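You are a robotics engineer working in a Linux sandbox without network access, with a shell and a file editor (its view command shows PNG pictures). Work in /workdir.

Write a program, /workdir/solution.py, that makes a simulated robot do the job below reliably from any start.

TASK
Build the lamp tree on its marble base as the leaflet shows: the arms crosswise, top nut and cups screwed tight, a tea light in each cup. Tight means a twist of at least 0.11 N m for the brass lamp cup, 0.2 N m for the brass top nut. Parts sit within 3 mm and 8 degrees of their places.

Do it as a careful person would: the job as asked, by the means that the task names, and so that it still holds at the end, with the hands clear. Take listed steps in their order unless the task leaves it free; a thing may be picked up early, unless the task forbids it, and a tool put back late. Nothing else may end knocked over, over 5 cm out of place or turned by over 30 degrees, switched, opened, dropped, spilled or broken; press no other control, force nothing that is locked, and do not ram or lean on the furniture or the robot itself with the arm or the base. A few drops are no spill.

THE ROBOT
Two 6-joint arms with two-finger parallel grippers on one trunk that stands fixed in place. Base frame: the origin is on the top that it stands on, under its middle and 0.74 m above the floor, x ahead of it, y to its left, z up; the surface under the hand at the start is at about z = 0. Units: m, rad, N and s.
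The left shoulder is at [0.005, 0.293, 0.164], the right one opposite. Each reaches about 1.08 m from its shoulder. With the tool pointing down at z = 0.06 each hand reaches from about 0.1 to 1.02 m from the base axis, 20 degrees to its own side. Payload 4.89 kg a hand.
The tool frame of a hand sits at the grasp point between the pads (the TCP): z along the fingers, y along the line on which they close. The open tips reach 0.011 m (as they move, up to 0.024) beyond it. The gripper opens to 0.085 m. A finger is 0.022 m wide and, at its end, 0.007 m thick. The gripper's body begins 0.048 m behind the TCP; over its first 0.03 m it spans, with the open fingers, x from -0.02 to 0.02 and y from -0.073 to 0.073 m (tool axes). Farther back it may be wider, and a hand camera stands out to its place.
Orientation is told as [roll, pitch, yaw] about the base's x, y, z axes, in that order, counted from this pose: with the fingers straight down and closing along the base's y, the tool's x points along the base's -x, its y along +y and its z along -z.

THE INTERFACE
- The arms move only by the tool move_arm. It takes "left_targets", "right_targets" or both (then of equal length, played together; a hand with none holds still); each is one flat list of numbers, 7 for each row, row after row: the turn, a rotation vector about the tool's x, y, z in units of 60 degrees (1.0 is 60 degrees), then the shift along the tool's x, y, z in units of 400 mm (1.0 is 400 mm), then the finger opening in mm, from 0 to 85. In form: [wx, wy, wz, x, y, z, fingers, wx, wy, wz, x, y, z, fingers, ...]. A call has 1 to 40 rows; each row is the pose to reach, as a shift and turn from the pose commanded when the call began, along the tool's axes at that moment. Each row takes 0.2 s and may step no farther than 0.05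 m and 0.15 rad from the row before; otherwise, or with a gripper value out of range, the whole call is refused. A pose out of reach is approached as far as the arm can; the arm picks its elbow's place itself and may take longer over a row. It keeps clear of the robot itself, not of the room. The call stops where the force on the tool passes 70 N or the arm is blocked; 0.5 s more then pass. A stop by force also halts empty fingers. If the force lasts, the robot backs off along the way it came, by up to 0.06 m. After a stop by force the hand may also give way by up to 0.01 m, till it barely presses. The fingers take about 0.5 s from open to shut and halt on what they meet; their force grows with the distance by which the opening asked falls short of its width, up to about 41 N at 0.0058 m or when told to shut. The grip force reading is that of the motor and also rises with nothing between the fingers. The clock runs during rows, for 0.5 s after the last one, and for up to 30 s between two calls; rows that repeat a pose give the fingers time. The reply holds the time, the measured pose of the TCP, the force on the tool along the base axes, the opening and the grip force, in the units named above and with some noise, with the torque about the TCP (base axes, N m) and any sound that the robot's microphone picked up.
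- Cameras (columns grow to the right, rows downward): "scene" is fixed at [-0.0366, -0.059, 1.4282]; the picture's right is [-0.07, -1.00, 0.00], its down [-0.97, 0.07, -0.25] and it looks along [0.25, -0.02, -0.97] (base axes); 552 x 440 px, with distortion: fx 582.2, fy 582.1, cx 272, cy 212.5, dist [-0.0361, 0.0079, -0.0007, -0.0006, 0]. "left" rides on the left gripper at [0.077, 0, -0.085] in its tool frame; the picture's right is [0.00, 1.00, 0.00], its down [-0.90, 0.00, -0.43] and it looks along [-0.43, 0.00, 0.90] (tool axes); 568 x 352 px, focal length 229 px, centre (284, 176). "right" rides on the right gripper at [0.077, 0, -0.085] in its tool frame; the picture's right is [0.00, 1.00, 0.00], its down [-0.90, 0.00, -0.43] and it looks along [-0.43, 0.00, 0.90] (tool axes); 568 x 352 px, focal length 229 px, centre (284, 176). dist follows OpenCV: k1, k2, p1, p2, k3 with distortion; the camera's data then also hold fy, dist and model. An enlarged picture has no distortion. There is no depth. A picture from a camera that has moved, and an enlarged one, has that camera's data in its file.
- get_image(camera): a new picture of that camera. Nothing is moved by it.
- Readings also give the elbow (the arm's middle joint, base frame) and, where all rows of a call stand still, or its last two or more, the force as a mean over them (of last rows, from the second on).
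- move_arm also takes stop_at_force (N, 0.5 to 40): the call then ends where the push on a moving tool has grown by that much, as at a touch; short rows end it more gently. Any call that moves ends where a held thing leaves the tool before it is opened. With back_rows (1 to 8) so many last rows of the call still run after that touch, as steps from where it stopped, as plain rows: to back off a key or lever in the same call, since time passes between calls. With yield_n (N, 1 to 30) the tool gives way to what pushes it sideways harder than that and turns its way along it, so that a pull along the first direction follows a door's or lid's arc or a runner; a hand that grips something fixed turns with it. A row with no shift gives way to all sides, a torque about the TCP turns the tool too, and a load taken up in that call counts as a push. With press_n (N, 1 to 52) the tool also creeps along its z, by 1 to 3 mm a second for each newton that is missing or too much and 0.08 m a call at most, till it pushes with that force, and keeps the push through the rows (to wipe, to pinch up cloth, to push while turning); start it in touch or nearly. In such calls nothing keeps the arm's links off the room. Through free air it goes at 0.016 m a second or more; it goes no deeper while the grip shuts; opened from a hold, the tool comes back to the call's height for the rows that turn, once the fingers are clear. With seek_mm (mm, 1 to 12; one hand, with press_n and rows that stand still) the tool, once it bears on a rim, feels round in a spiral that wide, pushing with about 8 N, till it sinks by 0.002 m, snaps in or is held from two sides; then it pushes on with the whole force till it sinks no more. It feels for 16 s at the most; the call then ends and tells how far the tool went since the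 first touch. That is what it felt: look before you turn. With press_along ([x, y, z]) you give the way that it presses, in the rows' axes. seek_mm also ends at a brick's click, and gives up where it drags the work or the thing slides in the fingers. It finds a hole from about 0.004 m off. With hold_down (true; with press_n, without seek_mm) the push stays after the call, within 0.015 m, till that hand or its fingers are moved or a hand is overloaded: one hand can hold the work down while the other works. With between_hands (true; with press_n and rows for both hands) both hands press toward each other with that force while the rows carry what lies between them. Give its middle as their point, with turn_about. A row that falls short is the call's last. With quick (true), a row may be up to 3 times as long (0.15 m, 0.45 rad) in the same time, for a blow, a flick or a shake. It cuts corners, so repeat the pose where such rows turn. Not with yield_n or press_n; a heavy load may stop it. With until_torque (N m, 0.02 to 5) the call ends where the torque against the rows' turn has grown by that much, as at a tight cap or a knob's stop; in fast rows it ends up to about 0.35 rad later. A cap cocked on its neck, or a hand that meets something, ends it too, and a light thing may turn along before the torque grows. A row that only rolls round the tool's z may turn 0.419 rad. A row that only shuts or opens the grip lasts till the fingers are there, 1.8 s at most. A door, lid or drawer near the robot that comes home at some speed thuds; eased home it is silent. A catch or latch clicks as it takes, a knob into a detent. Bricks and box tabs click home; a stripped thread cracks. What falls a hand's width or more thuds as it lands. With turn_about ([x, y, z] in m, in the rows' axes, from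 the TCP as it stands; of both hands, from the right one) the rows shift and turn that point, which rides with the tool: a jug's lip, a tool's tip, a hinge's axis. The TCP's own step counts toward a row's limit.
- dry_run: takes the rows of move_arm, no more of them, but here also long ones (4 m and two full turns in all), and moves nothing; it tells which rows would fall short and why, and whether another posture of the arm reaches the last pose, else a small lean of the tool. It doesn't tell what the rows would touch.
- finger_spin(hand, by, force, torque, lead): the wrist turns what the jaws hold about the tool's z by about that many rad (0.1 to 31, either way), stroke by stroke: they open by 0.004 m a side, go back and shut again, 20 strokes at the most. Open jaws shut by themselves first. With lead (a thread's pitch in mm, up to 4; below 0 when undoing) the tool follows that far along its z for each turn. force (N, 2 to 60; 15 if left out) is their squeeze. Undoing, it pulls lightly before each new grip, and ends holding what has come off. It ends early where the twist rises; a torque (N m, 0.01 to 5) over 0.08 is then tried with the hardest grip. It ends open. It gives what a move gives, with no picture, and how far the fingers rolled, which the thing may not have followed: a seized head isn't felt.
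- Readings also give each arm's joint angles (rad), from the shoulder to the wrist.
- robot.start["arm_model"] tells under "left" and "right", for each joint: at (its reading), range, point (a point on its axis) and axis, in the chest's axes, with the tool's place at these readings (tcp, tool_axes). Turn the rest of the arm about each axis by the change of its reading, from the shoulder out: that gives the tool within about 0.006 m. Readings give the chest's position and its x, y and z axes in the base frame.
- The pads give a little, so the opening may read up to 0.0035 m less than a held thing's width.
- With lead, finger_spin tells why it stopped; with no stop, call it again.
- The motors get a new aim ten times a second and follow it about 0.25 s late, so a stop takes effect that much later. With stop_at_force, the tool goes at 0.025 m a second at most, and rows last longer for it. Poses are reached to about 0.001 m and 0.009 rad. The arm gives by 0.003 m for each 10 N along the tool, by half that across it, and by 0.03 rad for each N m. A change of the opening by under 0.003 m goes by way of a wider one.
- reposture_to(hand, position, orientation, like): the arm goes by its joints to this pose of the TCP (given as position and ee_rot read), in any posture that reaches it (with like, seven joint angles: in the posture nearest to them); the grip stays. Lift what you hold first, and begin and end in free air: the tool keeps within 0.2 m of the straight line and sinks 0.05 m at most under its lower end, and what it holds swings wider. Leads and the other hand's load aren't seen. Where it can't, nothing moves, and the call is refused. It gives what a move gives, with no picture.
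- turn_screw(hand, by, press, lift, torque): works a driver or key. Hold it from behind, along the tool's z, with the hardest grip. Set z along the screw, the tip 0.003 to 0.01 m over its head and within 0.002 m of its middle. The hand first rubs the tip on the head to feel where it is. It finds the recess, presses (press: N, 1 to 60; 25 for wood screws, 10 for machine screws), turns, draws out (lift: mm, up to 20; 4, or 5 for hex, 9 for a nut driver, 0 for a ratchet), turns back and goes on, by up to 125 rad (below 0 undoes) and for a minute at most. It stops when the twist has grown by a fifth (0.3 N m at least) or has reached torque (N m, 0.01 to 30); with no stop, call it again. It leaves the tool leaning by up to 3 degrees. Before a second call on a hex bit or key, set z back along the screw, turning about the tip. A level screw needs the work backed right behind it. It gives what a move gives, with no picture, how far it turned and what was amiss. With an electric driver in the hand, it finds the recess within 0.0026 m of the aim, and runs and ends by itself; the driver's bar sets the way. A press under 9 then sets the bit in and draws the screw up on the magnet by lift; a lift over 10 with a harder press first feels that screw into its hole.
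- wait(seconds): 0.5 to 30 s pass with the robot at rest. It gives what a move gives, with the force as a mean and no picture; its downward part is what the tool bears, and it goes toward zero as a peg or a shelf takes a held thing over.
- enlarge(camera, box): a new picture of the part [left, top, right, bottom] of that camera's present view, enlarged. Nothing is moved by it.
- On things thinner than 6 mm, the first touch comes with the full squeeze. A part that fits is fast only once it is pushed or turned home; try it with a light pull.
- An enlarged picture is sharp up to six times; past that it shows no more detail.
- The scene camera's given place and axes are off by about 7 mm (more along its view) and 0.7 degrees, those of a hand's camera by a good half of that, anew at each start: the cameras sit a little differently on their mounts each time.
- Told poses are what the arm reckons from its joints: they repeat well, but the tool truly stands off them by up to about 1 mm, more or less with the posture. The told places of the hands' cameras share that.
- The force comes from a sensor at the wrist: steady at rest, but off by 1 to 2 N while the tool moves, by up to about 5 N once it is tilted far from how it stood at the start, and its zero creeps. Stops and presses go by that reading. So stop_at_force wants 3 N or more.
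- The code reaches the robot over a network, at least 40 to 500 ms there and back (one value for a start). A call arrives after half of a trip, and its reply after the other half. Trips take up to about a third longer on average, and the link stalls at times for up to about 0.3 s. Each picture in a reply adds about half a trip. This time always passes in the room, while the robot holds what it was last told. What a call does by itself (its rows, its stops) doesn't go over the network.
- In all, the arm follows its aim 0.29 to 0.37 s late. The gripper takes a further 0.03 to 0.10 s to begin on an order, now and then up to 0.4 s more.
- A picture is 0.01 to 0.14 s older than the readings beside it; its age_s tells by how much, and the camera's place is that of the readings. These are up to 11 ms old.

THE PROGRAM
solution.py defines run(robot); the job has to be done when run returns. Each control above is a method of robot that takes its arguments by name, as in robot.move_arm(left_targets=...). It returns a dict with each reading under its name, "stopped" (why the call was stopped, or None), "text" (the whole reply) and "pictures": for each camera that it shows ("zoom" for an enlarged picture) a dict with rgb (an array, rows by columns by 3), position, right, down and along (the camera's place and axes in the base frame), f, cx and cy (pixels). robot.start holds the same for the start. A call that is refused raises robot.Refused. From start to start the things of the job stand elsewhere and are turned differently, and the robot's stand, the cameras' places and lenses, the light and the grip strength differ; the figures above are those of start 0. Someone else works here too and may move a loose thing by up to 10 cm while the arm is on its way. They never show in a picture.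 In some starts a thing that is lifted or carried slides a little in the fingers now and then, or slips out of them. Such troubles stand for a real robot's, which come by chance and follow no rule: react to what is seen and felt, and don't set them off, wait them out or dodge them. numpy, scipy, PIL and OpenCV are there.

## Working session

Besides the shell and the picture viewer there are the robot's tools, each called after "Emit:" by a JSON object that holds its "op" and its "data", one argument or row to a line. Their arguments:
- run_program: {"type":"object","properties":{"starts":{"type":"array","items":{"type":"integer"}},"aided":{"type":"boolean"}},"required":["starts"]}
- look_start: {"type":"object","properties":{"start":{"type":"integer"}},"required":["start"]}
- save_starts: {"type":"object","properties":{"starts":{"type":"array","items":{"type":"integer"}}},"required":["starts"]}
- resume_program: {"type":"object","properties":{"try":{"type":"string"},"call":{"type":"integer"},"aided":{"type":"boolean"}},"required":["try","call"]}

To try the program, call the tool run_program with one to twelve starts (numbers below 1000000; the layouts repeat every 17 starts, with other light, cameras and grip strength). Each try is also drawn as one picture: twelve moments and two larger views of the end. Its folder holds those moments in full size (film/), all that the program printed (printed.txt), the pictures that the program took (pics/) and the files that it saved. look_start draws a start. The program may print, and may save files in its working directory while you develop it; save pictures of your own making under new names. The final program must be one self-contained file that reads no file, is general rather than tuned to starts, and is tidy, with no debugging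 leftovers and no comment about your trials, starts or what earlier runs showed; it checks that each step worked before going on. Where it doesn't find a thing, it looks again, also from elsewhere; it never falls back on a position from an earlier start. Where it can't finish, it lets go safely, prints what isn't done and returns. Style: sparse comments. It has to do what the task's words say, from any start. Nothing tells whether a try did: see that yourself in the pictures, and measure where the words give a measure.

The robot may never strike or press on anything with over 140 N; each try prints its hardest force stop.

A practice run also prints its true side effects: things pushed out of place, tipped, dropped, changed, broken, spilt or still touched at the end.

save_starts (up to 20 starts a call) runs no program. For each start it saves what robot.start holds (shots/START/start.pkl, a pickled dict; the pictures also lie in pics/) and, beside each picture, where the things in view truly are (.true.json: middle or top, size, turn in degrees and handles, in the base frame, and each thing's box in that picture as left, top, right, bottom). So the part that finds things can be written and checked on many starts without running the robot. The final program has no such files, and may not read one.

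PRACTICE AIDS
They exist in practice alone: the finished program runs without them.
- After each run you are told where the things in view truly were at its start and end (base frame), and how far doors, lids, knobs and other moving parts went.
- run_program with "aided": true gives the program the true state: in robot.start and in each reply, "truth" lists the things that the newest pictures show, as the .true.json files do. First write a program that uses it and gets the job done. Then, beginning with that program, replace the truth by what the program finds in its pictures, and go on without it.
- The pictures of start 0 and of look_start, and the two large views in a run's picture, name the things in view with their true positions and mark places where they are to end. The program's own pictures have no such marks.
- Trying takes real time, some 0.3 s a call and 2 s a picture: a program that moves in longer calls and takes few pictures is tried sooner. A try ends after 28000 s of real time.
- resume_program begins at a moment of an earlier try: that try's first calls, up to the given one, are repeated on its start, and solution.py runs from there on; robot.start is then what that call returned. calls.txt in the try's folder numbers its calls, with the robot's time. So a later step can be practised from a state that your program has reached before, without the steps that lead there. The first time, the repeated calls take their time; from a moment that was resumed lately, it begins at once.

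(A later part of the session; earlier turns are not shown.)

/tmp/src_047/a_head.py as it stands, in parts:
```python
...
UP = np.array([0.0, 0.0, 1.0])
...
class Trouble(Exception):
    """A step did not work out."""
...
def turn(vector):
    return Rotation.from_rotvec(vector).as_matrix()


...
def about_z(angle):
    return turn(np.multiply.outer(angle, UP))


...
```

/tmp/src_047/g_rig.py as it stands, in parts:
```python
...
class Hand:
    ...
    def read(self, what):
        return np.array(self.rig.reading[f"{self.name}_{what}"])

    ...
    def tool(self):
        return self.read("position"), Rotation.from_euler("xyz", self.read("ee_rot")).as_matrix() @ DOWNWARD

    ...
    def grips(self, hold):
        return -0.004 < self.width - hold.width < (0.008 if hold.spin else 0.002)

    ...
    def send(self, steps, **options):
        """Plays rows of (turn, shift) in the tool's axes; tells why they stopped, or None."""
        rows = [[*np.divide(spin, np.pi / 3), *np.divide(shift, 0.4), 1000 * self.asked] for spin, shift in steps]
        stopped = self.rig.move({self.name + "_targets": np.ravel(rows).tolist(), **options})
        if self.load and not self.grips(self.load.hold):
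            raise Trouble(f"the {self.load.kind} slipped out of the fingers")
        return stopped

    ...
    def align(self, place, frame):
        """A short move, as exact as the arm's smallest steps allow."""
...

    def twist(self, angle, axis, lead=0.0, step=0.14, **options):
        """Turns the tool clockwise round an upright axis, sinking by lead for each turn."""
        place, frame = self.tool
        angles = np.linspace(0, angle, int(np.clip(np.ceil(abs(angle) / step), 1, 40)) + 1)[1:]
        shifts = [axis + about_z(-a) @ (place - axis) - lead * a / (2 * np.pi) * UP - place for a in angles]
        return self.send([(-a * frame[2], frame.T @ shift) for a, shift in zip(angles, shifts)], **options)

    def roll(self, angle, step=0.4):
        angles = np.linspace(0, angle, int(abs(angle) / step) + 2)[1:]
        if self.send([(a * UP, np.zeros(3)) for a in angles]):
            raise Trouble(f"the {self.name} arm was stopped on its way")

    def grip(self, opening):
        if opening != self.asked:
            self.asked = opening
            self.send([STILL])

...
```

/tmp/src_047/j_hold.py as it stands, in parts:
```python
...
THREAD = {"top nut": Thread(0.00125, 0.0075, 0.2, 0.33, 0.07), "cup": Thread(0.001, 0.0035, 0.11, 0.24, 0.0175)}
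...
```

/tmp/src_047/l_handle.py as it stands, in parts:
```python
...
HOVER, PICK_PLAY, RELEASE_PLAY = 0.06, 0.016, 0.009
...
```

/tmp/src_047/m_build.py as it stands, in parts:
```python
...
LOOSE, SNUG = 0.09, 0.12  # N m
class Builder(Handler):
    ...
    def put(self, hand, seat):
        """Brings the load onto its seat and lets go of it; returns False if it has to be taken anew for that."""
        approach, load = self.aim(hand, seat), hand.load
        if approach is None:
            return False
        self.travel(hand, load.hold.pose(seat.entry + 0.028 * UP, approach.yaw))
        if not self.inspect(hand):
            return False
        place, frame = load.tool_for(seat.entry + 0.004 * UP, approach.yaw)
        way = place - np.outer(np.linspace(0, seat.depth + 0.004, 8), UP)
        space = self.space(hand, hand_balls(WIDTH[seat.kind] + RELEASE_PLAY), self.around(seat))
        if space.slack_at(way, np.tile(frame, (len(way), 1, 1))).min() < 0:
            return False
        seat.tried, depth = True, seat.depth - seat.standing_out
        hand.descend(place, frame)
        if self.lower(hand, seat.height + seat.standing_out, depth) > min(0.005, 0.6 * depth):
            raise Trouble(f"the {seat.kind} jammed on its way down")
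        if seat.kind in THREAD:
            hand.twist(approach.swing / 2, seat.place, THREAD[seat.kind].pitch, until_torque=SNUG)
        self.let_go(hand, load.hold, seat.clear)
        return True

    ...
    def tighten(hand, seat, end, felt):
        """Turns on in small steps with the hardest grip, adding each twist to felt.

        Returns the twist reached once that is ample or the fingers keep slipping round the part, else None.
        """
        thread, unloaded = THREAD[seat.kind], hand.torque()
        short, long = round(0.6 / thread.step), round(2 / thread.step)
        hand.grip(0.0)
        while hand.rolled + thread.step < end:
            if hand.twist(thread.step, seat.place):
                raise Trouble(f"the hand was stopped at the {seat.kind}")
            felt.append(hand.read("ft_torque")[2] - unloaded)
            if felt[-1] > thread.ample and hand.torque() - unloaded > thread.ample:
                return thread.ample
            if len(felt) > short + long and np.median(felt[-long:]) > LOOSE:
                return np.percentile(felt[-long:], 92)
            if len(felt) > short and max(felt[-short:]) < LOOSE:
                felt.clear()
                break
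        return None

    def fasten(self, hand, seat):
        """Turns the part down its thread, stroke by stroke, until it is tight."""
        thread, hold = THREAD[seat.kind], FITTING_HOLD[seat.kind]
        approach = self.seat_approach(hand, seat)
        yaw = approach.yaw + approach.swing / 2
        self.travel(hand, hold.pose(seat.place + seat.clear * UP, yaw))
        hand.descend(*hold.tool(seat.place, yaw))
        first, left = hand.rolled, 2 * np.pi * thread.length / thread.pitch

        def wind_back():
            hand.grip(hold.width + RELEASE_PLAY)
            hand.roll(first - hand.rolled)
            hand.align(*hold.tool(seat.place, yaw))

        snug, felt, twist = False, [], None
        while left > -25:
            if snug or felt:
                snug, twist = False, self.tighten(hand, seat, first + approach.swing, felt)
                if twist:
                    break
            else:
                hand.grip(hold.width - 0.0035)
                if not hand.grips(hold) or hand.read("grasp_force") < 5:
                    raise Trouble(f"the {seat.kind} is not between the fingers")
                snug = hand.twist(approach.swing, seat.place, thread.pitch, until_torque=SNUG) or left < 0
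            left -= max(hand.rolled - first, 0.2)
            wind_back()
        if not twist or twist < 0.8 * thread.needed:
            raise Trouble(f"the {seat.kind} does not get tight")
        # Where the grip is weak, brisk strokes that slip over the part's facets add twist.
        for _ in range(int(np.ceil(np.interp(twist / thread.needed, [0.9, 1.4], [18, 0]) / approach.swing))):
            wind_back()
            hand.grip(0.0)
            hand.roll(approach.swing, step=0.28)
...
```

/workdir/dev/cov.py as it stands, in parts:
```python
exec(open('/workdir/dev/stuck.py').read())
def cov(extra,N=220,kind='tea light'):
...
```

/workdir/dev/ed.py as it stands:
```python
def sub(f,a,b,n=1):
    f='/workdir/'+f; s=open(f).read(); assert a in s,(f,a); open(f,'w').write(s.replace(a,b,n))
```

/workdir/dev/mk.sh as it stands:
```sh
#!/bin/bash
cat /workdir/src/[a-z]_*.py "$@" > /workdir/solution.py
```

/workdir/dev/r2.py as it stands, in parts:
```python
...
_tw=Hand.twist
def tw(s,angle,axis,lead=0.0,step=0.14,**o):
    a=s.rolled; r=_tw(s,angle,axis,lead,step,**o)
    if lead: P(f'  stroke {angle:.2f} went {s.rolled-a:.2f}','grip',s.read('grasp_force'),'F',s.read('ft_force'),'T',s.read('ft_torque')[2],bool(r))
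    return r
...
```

```bash
cd /workdir && python3 - <<'E'
import sys; sys.path.insert(0,'/workdir/dev')
from ed import sub
sub('src/g_rig.py','''    def twist(self, angle, axis, lead=0.0, step=0.14, **options):
        """Turns the tool clockwise round an upright axis, sinking by lead for each turn."""
        place, frame = self.tool
        angles = np.linspace(0, angle, int(np.clip(np.ceil(abs(angle) / step), 1, 40)) + 1)[1:]
        shifts = [axis + about_z(-a) @ (place - axis) - lead * a / (2 * np.pi) * UP - place for a in angles]
        return self.send([(-a * frame[2], frame.T @ shift) for a, shift in zip(angles, shifts)], **options)
''','''    def twist(self, angle, lead=0.0, axis=None, **options):
        """Turns the tool clockwise round an upright axis, by default its own, sinking by lead for each turn."""
        place, frame = self.tool
        lever = np.zeros(3) if axis is None else place - axis
        angles = np.linspace(0, angle, int(np.clip(np.ceil(abs(angle) / 0.14), 1, 40)) + 1)[1:]
        shifts = [about_z(-a) @ lever - lever - lead * a / (2 * np.pi) * UP for a in angles]
        return self.send([(-a * frame[2], frame.T @ shift) for a, shift in zip(angles, shifts)], **options)
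''')
sub('src/m_build.py','hand.twist(approach.swing / 2, seat.place, THREAD[seat.kind].pitch, until_torque=SNUG)','hand.twist(approach.swing / 2, THREAD[seat.kind].pitch, seat.place, until_torque=SNUG)')
sub('src/m_build.py','hand.twist(thread.step, seat.place)','hand.twist(thread.step)')
sub('src/m_build.py','''        first, left = hand.rolled, 2 * np.pi * thread.length / thread.pitch

        def wind_back():
            hand.grip(hold.width + RELEASE_PLAY)
            hand.roll(first - hand.rolled)
            hand.align(*hold.tool(seat.place, yaw))
''','''        first, left, axis = hand.rolled, 2 * np.pi * thread.length / thread.pitch, seat.place

        def feel_axis():
            """The grip draws the hand to the part's middle along the line on which the fingers close."""
            if not hand.grips(hold) or hand.read("grasp_force") < 4:
                raise Trouble(f"the {seat.kind} is not between the fingers")
            place, frame = hand.tool
            axis[:2] += frame[:2, 1] * (frame[:2, 1] @ (place - axis)[:2])

        def wind_back():
            feel_axis()
            hand.grip(hold.width + RELEASE_PLAY)
            hand.roll(first - hand.rolled)
            hand.align(*hold.tool(axis, yaw))
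''')
sub('src/m_build.py','''                if not hand.grips(hold) or hand.read("grasp_force") < 5:
                    raise Trouble(f"the {seat.kind} is not between the fingers")
                snug = hand.twist(approach.swing, seat.place, thread.pitch, until_torque=SNUG) or left < 0
''','''                feel_axis()
                snug = hand.twist(approach.swing, thread.pitch, until_torque=SNUG) or left < 0
''')
sub('dev/r2.py','''def tw(s,angle,axis,lead=0.0,step=0.14,**o):
    a=s.rolled; r=_tw(s,angle,axis,lead,step,**o)''','''def tw(s,angle,lead=0.0,axis=None,**o):
    a=s.rolled; r=_tw(s,angle,lead,axis,**o)''')
E
cat src/l_handle.py src/k_move.py
```

```text
# ---------------------------------------------------------------- picking up and putting down

HOVER, PICK_PLAY, RELEASE_PLAY = 0.06, 0.016, 0.009
TIGHT, ROOMY = 0.003, 0.012
SIDE_GIVE = 0.00015  # metres for each newton
Approach = namedtuple("Approach", "room yaw swing")


class Handler(Mover):
    def __init__(self, robot):
        super().__init__(robot)
        self.dead_ends = set()

    def room_above(self, hand, hold, place, yaws, play, parts, rise=HOVER):
        """For each yaw, the least clearance on the way straight down to the place."""
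        heights = np.linspace(0, rise, int(rise / 0.035) + 2)
        poses = np.vstack([hold.poses(place + height * UP, yaws) for height in heights])
        return self.space(hand, hand_balls(hold.width + play), parts).slack(poses).reshape(len(heights), -1).min(0)

    @staticmethod
    def best_yaw(hand, yaws, rooms, swing=0.0):
        best = np.argmax(np.minimum(rooms, ROOMY) + 0.02 * np.minimum(rooms, 0.03) - 0.0003 * abs(wrap(yaws - hand.pose[3])))
        return Approach(min(rooms[best], ROOMY), yaws[best], swing)

    def pick_approach(self, hand, part, hold, rises=(CRUISE, HOVER), tree=None):
        """The best yaw for taking a part, with the way above it free for the first of the rises that allows one."""
        yaws = hold.yaws(part)
        if (hand, hold.tilt, part) in self.dead_ends or abs(abs(hold.lean) - part.lean) > 0.3 + 0.1 * hold.spin:
            return Approach(-1, yaws[0], 0.0)
        others = [other for other in (tree or self.scene.tree) + self.scene.loose if other is not part]
        for rise in rises:
            approach = self.best_yaw(hand, yaws, self.room_above(hand, hold, part.place, yaws, PICK_PLAY, others, rise))
            if approach.room > TIGHT:
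                break
        return approach

    def come_over(self, hand, part, hold):
        """Returns the yaw at which the hand then hovers, or None if the part isn't where it can be taken so."""
        scene, yaw = self.scene, self.pick_approach(hand, part, hold).yaw
        self.travel(hand, self.raised(hand, hold.pose(part.place + HOVER * UP, yaw)))
        scene.look(hand)
        for _ in range(3):
            approach, expected = self.pick_approach(hand, part, hold), part.place
            if part not in scene.loose or scene.tree_lost or approach.room <= TIGHT:
                break
            self.travel(hand, hold.pose(expected + HOVER * UP, approach.yaw))
            if scene.refine(hand, part) and np.linalg.norm(part.place - expected) < 0.004:
                return nearest_angle(hold.yaws(part), approach.yaw)
        return None

    def pick(self, hand, part, hold):
        """Returns False if the part turns out not to lie where it can be taken so."""
        hand.grip(hold.width + PICK_PLAY)
        try:
            yaw = self.come_over(hand, part, hold)
            if yaw is None:
                return False
            held = Part.resting(part.kind, part.middle, hold.part_frame(yaw))
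            hand.descend(*hold.tool(held.place, yaw))
        except NoWay:
            self.dead_ends.add((hand, hold.tilt, part))
            self.lift_out(hand)
            return False
        self.scene.forget(part)
        hand.grip(0.0)
        if not hand.grips(hold):
            raise Trouble(f"the fingers missed the {part.kind}")
        hand.load = Load(held, hold.turned, hand.tool)
        pose = hand.pose
        hand.shift(max(self.raised(hand, pose, pose[2] + HOVER)[2] - pose[2], 0.01) * UP)
        return True

    def inspect(self, hand):
        """Measures how the load sits in the fingers; returns whether the picture shows that clearly."""
        load = hand.load
        part, frame = load.part(hand.tool), hand.tool[1]
        zoom = hand.picture(part.surroundings(0.008))
        zoom.held, trials = [], []
        slides = [(0.0015, 0.02, 0.006), (0.005, 0.1, 0.006), (0.012, 0.3, 0.006)]
        for shift, nod, lean in slides + [(0.005, 0.1, 0.12)] * (load.kind not in BAR_REACH):
            trial = part.copy()
            doubt = [shift, 0.0015, shift, lean, nod, lean]
            support = fit([trial], [zoom], doubt, axes=frame, pivot=part.at(load.hold.touch))
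            trials.append((support - 10 * np.linalg.norm(trial.place - part.place) - 0.4 * lean, support, trial))
        _, support, part = max(trials, key=lambda trial: trial[0])
        if support > 0.5:
            load.note(part, hand.tool)
        return support > 0.5

    def lower(self, hand, height, depth=0.0, beyond=0.007):
        """Lets the load down toward that height, or a little beyond, giving way to what guides it over the given depth.

        Returns how far above that height it comes to rest.
        """
        unloaded, jams = hand.force(), 0
        gap = hand.load.part(hand.tool).place[2] - height
        while jams < 4:
            if 0.012 < gap < depth - 0.016:
                way, step = min(gap - 0.006, 0.05), 0.004
            else:
                way, step = np.clip(gap + 0.003, 0.003, 0.022), 0.001
            stopped = hand.shift(-way * UP, step=step, stop_at_force=4 + jams)
            push = hand.force() - unloaded
            before, gap = gap, hand.load.part(hand.tool).place[2] - height
            if gap < 0.0018 and (stopped or push[2] > 2):
                break
            if gap < -beyond:
                raise Trouble(f"the {hand.load.kind} found nothing to rest on")
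            jams += bool(stopped) or gap > before - way / 2
            if stopped or np.linalg.norm(push[:2]) > 1:
                hand.shift(SIDE_GIVE * np.r_[push[:2], 2 * max(push[2], 0)])
        return gap

    @staticmethod
    def let_go(hand, hold, rise):
        hand.load = None
        hand.grip(hold.width + RELEASE_PLAY)
        hand.shift(rise * UP)

    def free_spot(self, hand, hold, takers):
        """A place and yaw at which the hand can set a part down so that one of the takers can go on with it."""
        table, parts = self.scene.table, self.scene.finished_tree() + self.scene.loose
        prisms = np.array(table.prisms + [prism for part in parts for prism in part.prisms()])
        prisms[:, 6] = 0
        places = table.POINTS[24::5, ::5].reshape(-1, 3)
        places = places[table.bare(places, 0.035)]
        gaps = gap_to_prisms(places, prisms)
        cost = np.linalg.norm(places[:, :2] - hand.pose[:2], axis=1) - 4 * np.minimum(gaps, 0.07)
        cost += 2 * np.maximum(0.3 - places[:, 0], 0)
        outline = hold.part_frame(ALL_YAWS) @ Part(hold.kind, np.zeros(3)).balls()[:, :3].T * [[1], [1], [0]]
        then = next(righting_holds(hold.kind, hold.lean)) if hold.lean else FITTING_HOLD[hold.kind]
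        order = np.argsort(cost)
        for place in places[np.r_[order[:150:3], order[150::9]]] + hold.level * UP:
            points = (place + outline.transpose(0, 2, 1)).reshape(-1, 3)
            free = table.bare(points, 0.024) & (gap_to_prisms(points, prisms) > 0.035)
            rooms = np.where(free.reshape(len(ALL_YAWS), -1).all(1), 1.0, -1.0)
            if rooms.max() > 0:
                rooms = np.minimum(rooms, self.room_above(hand, hold, place, ALL_YAWS, RELEASE_PLAY, parts, CRUISE))
            if rooms.max() > 0.01 and takers:
                again = np.max([self.room_above(taker, then, place, ALL_YAWS + hold.spin, PICK_PLAY, parts, CRUISE)
                                for taker in takers], 0)
                if hold.kind in BAR_REACH:
                    again = np.maximum(again, np.roll(again, len(again) // 2))
                rooms = np.minimum(rooms, again if hold.kind in BAR_REACH or hold.lean else again.max())
            if rooms.max() > 0.01:
                return place, self.best_yaw(hand, ALL_YAWS, rooms).yaw
        return None

    def set_down(self, hand, takers=()):
        load, checked = hand.load, None
        for _ in range(4):
            spot = self.free_spot(hand, load.hold, takers) or self.free_spot(hand, load.hold, ())
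            if spot is None:
                raise Trouble(f"there is no free place for the {load.kind}")
            if checked is not None and np.linalg.norm(spot[0] - checked) < 0.06:
                break
            self.travel(hand, self.raised(hand, load.hold.pose(spot[0] + HOVER * UP, spot[1])))
            self.scene.look(hand)
            checked = spot[0]
        place, yaw = spot
        self.travel(hand, load.hold.pose(place + HOVER * UP, yaw))
        self.inspect(hand)
        hand.descend(*load.tool_for(place + 0.015 * UP, yaw))
        self.lower(hand, place[2], beyond=0.03)
        self.let_go(hand, load.hold, HOVER)
        if load.hold.lean:
            self.scene.last_seen[load.kind] = place
            self.lift_out(hand)
            self.scene.look(hand)
        else:
            self.scene.loose.append(Part(load.kind, place, about_z(yaw)))

    def bring_nearer(self, parts, takers):
        """Moves one of some like parts on toward where a taker can pick it up for fitting; False if no hand can."""
        options = [(rank, hold, part) for part in parts for rank, hold in enumerate(shifting_holds(part))]
        options.sort(key=lambda option: option[0])
        for (rise, least), (_, hold, part), hand in product(((CRUISE, 0.008), (HOVER, TIGHT)), options, self.hands):
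            wanted = self.hands if hold.turned.lean else takers
            if self.pick_approach(hand, part, hold, [rise]).room > least and self.free_spot(hand, hold.turned, wanted):
                if self.pick(hand, part, hold):
                    self.set_down(hand, wanted)
                return True
        return False

    def rescue(self):
        """Finds the parts that went astray; brings nearer those to which the finished tree would bar the way."""
        scene = self.scene

        def within_reach(part):
            return any(self.pick_approach(hand, part, hold, [CRUISE], scene.finished_tree()).room > TIGHT
                       for hold, hand in product(shifting_holds(part), self.hands))

        for kind, place in list(scene.last_seen.items()):
            self.search(lambda: kind not in scene.missing(), place, views=3)
        for _ in range(len(scene.loose)):
            stranded = (part for part in list(scene.loose) if not within_reach(part))
            if not any(self.bring_nearer([part], self.hands) for part in stranded):
                return


# ---------------------------------------------------------------- getting about and searching

CRUISE, ALOFT = 0.265, 0.34  # heights that clear the tree, and the leaflets too
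ARM_TO_ARM = 0.025


class Mover:
    """Moves one hand at a time while the other rests aloft."""

    def __init__(self, robot):
        self.rig = Rig(robot)
        self.hands = list(self.rig.hands.values())
        self.scene = Scene([hand.arm for hand in self.hands])
        self.rests = {}
        self.choose_rests()

    def choose_rests(self):
        table = self.scene.table
        prisms = table.prisms + [prism for part in self.scene.finished_tree() for prism in part.prisms()]
        for hand in self.hands:
            poses = np.array([[0.33, -y * hand.arm.flip[1], 0.55, 0, 0] for y in np.arange(0.48, 0.1, -0.02)])
            slack = Space(hand.arm, hand_balls(WIDE_OPEN), prisms, MAST, table.bounds).slack(poses)
            self.rests[hand] = poses[np.argmax(np.minimum(slack, 0.025))]

    def space(self, hand, tool_balls, parts, other_balls=None):
        """The room among those parts; unless told otherwise, the other arm is taken to be at rest."""
        if other_balls is None:
            rest = self.rests[hand.other]
            other_balls = hand.other.arm.balls(rest[:3], tool_frame(*rest[3:]), hand.other.width)
        table = self.scene.table
        prisms = table.prisms + [prism for part in parts for prism in part.prisms()]
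        return Space(hand.arm, tool_balls, prisms, np.vstack([MAST, other_balls + [0, 0, 0, ARM_TO_ARM]]), table.bounds)

    def present_space(self, hand, other_balls=None):
        tool_balls = np.vstack([hand_balls(hand.width)] + ([hand.load.balls()] if hand.load else []))
        return self.space(hand, tool_balls, self.scene.tree + self.scene.loose, other_balls)

    def raised(self, hand, pose, top=CRUISE):
        """The pose lifted toward that height as far as there is room."""
        poses = between(pose, np.r_[pose[:2], max(pose[2], top), pose[3:]])
        own, *slack = self.present_space(hand).slack(np.vstack([pose, poses]))
        return np.vstack([pose, poses[np.logical_and.accumulate(slack >= np.clip(own - 0.002, -0.05, 0.008))]])[-1]

    def lift_out(self, hand):
        rise = self.raised(hand, hand.pose)[2] - hand.pose[2]
        if rise > 0.005:
            hand.shift(rise * UP, step=0.005, stop_at_force=10)

    def _way(self, hand, start, goal):
        space, rest = self.present_space(hand, hand.other.balls()), self.rests[hand]
        for wanted in (0.018, 0.008):
            corners = space.route(start, goal, wanted)
            if corners:
                return corners
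        back = space.route(start, rest, 0.006)
        forth = back and space.route(back[-1], goal, 0.006)
        if not forth:
            raise NoWay(f"the {hand.name} arm has no clear way")
        return back + forth

    def _move(self, hand, goal):
        """Long ways lead over the top of the tree, wherever it may stand by then."""
        far = np.linalg.norm(goal[:2] - hand.pose[:2]) > 0.13 or abs(wrap(goal[3] - hand.pose[3])) > 0.8
        for aim in [self.raised(hand, hand.pose), self.raised(hand, goal)] * int(far) + [goal]:
            last = hand.pose
            if np.abs(wrap(aim - last)).max() > 0.004:
                for corner in self._way(hand, last, aim):
                    try:
                        hand.go(corner, corner[3] - last[3])
                    except NoWay:
                        hand.go(last, (last[3] - corner[3]) / 2)
                        raise
                    last = corner

    def rest(self, hand):
        if np.linalg.norm(hand.pose[:3] - self.rests[hand][:3]) > 0.01:
            self._move(hand, self.rests[hand])

    def travel(self, hand, goal):
        self.choose_rests()
        self.rest(hand.other)
        self._move(hand, goal)

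    def viewpoint(self, hand, poses, points, covers=()):
        """Among the free poses, the first that shows the points about as well as any; or None."""
        best, most = None, 0.4
        for pose in poses[self.present_space(hand).slack(poses) > 0.01]:
            share = hand.view(pose).shows(points, covers).mean()
            if share > most + 0.1:
                best, most = pose, share
            if most > 0.9:
                break
        return best

    def search(self, found, near=None, views=12, for_loose=True):
        """Looks from one place after another, wherever most is still unseen, until found() holds."""
        if found():
            return True
        right, left, back = self.scene.table.bounds
        spots = np.array(list(product(np.arange(0.08, back, 0.04), np.arange(right + 0.02, left, 0.04), [0.02])))
        unseen = np.ones(len(spots)) if near is None else 0.05 + np.exp(-((spots - near) ** 2).sum(1) / 0.15 ** 2)
        ahead, across = np.arange(0.22, back - 0.08, 0.11), np.arange(right + 0.1, left - 0.1, 0.13)
        poses = np.array(list(product(ahead, across, [0.38], (0, -1.7, 1.7), [-0.3])))
        options = []
        for hand in [hand for hand in self.hands if not hand.other.load]:
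            for pose in poses[self.present_space(hand).slack(poses) > 0.02]:
                view = hand.view(pose)
                close = np.linalg.norm((spots - view.eye)[:, :2], axis=1) < 0.3
                options.append((hand, pose, view.shows(spots, self.scene.tree) & close))
        for _ in range(min(views, len(options))):
            gains = [(unseen @ shown) / (1 + np.linalg.norm(hand.pose[:3] - pose[:3])) for hand, pose, shown in options]
            hand, pose, shown = options.pop(int(np.argmax(gains)))
            self.travel(hand, pose)
            self.scene.look(hand, for_loose)
            unseen[shown] *= 0.2
            if found():
                return True
        return False

    def find_tree(self, for_loose=True):
        near = self.scene.tree[0].place if self.scene.tree else None
        if not self.search(lambda: not self.scene.tree_lost, near, for_loose=for_loose):
            raise Trouble("the marble base was not found")

    def overlook(self, hand, for_loose):
        self.travel(hand, np.array([0.33, -0.25 * hand.arm.flip[1], 0.42, 0, -0.3]))
        self.scene.look(hand, for_loose)

    def calibrate(self, hand):
        offsets = sorted(product(np.arange(-0.15, 0.16, 0.05), np.arange(-0.15, 0.16, 0.05), (0, 0.4, -0.4)),
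                         key=lambda offset: np.hypot(*offset[:2]) + 0.1 * abs(offset[2]))
        for attempt in range(4):
            self.find_tree(for_loose=False)
            base, pictures = self.scene.tree[0], []
            mount = hand.camera.place, hand.camera.axes
            for yaw in (-2, 0, 2):
                poses = np.array([[*base.place[:2] + (x, y), 0.27 + 0.02 * attempt, yaw + swing, 0]
                                  for x, y, swing in offsets])
                pose = self.viewpoint(hand, poses, base.at(SHAPES["base"][0].rings[2]) + 0.003 * UP)
                if pose is not None:
                    self.travel(hand, pose)
                    pictures.append(hand.picture(base.surroundings(0.02)))
            if pictures and calibrate(base, pictures):
                return
            hand.camera.place, hand.camera.axes = mount
            self.scene.tree_lost = True
        raise Trouble(f"the {hand.name} camera could not be calibrated")

    def survey(self):
        """Finds the base, calibrates both cameras on it, then maps the table and the parts."""
        for hand in self.hands:
            if hand.pose[2] < ALOFT - 0.005:
                hand.shift((ALOFT - hand.pose[2]) * UP)
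        first = max(self.hands, key=lambda hand: -hand.pose[1] * hand.arm.flip[1])
        for hand in (first.other, first):
            hand.grip(WIDE_OPEN)
            self.overlook(hand, for_loose=False)
        self.calibrate(first)
        self.calibrate(first.other)
        self.scene.table.clear()
        for hand in (first.other, first):
            self.overlook(hand, for_loose=True)
        self.search(lambda: not self.scene.missing(), views=6)
        self.choose_rests()
```

```bash
cd /workdir && dev/mk.sh dev/dbg.py dev/r2.py && python3 -c "import ast;ast.parse(open('solution.py').read())"
```

```text
(no output)
```

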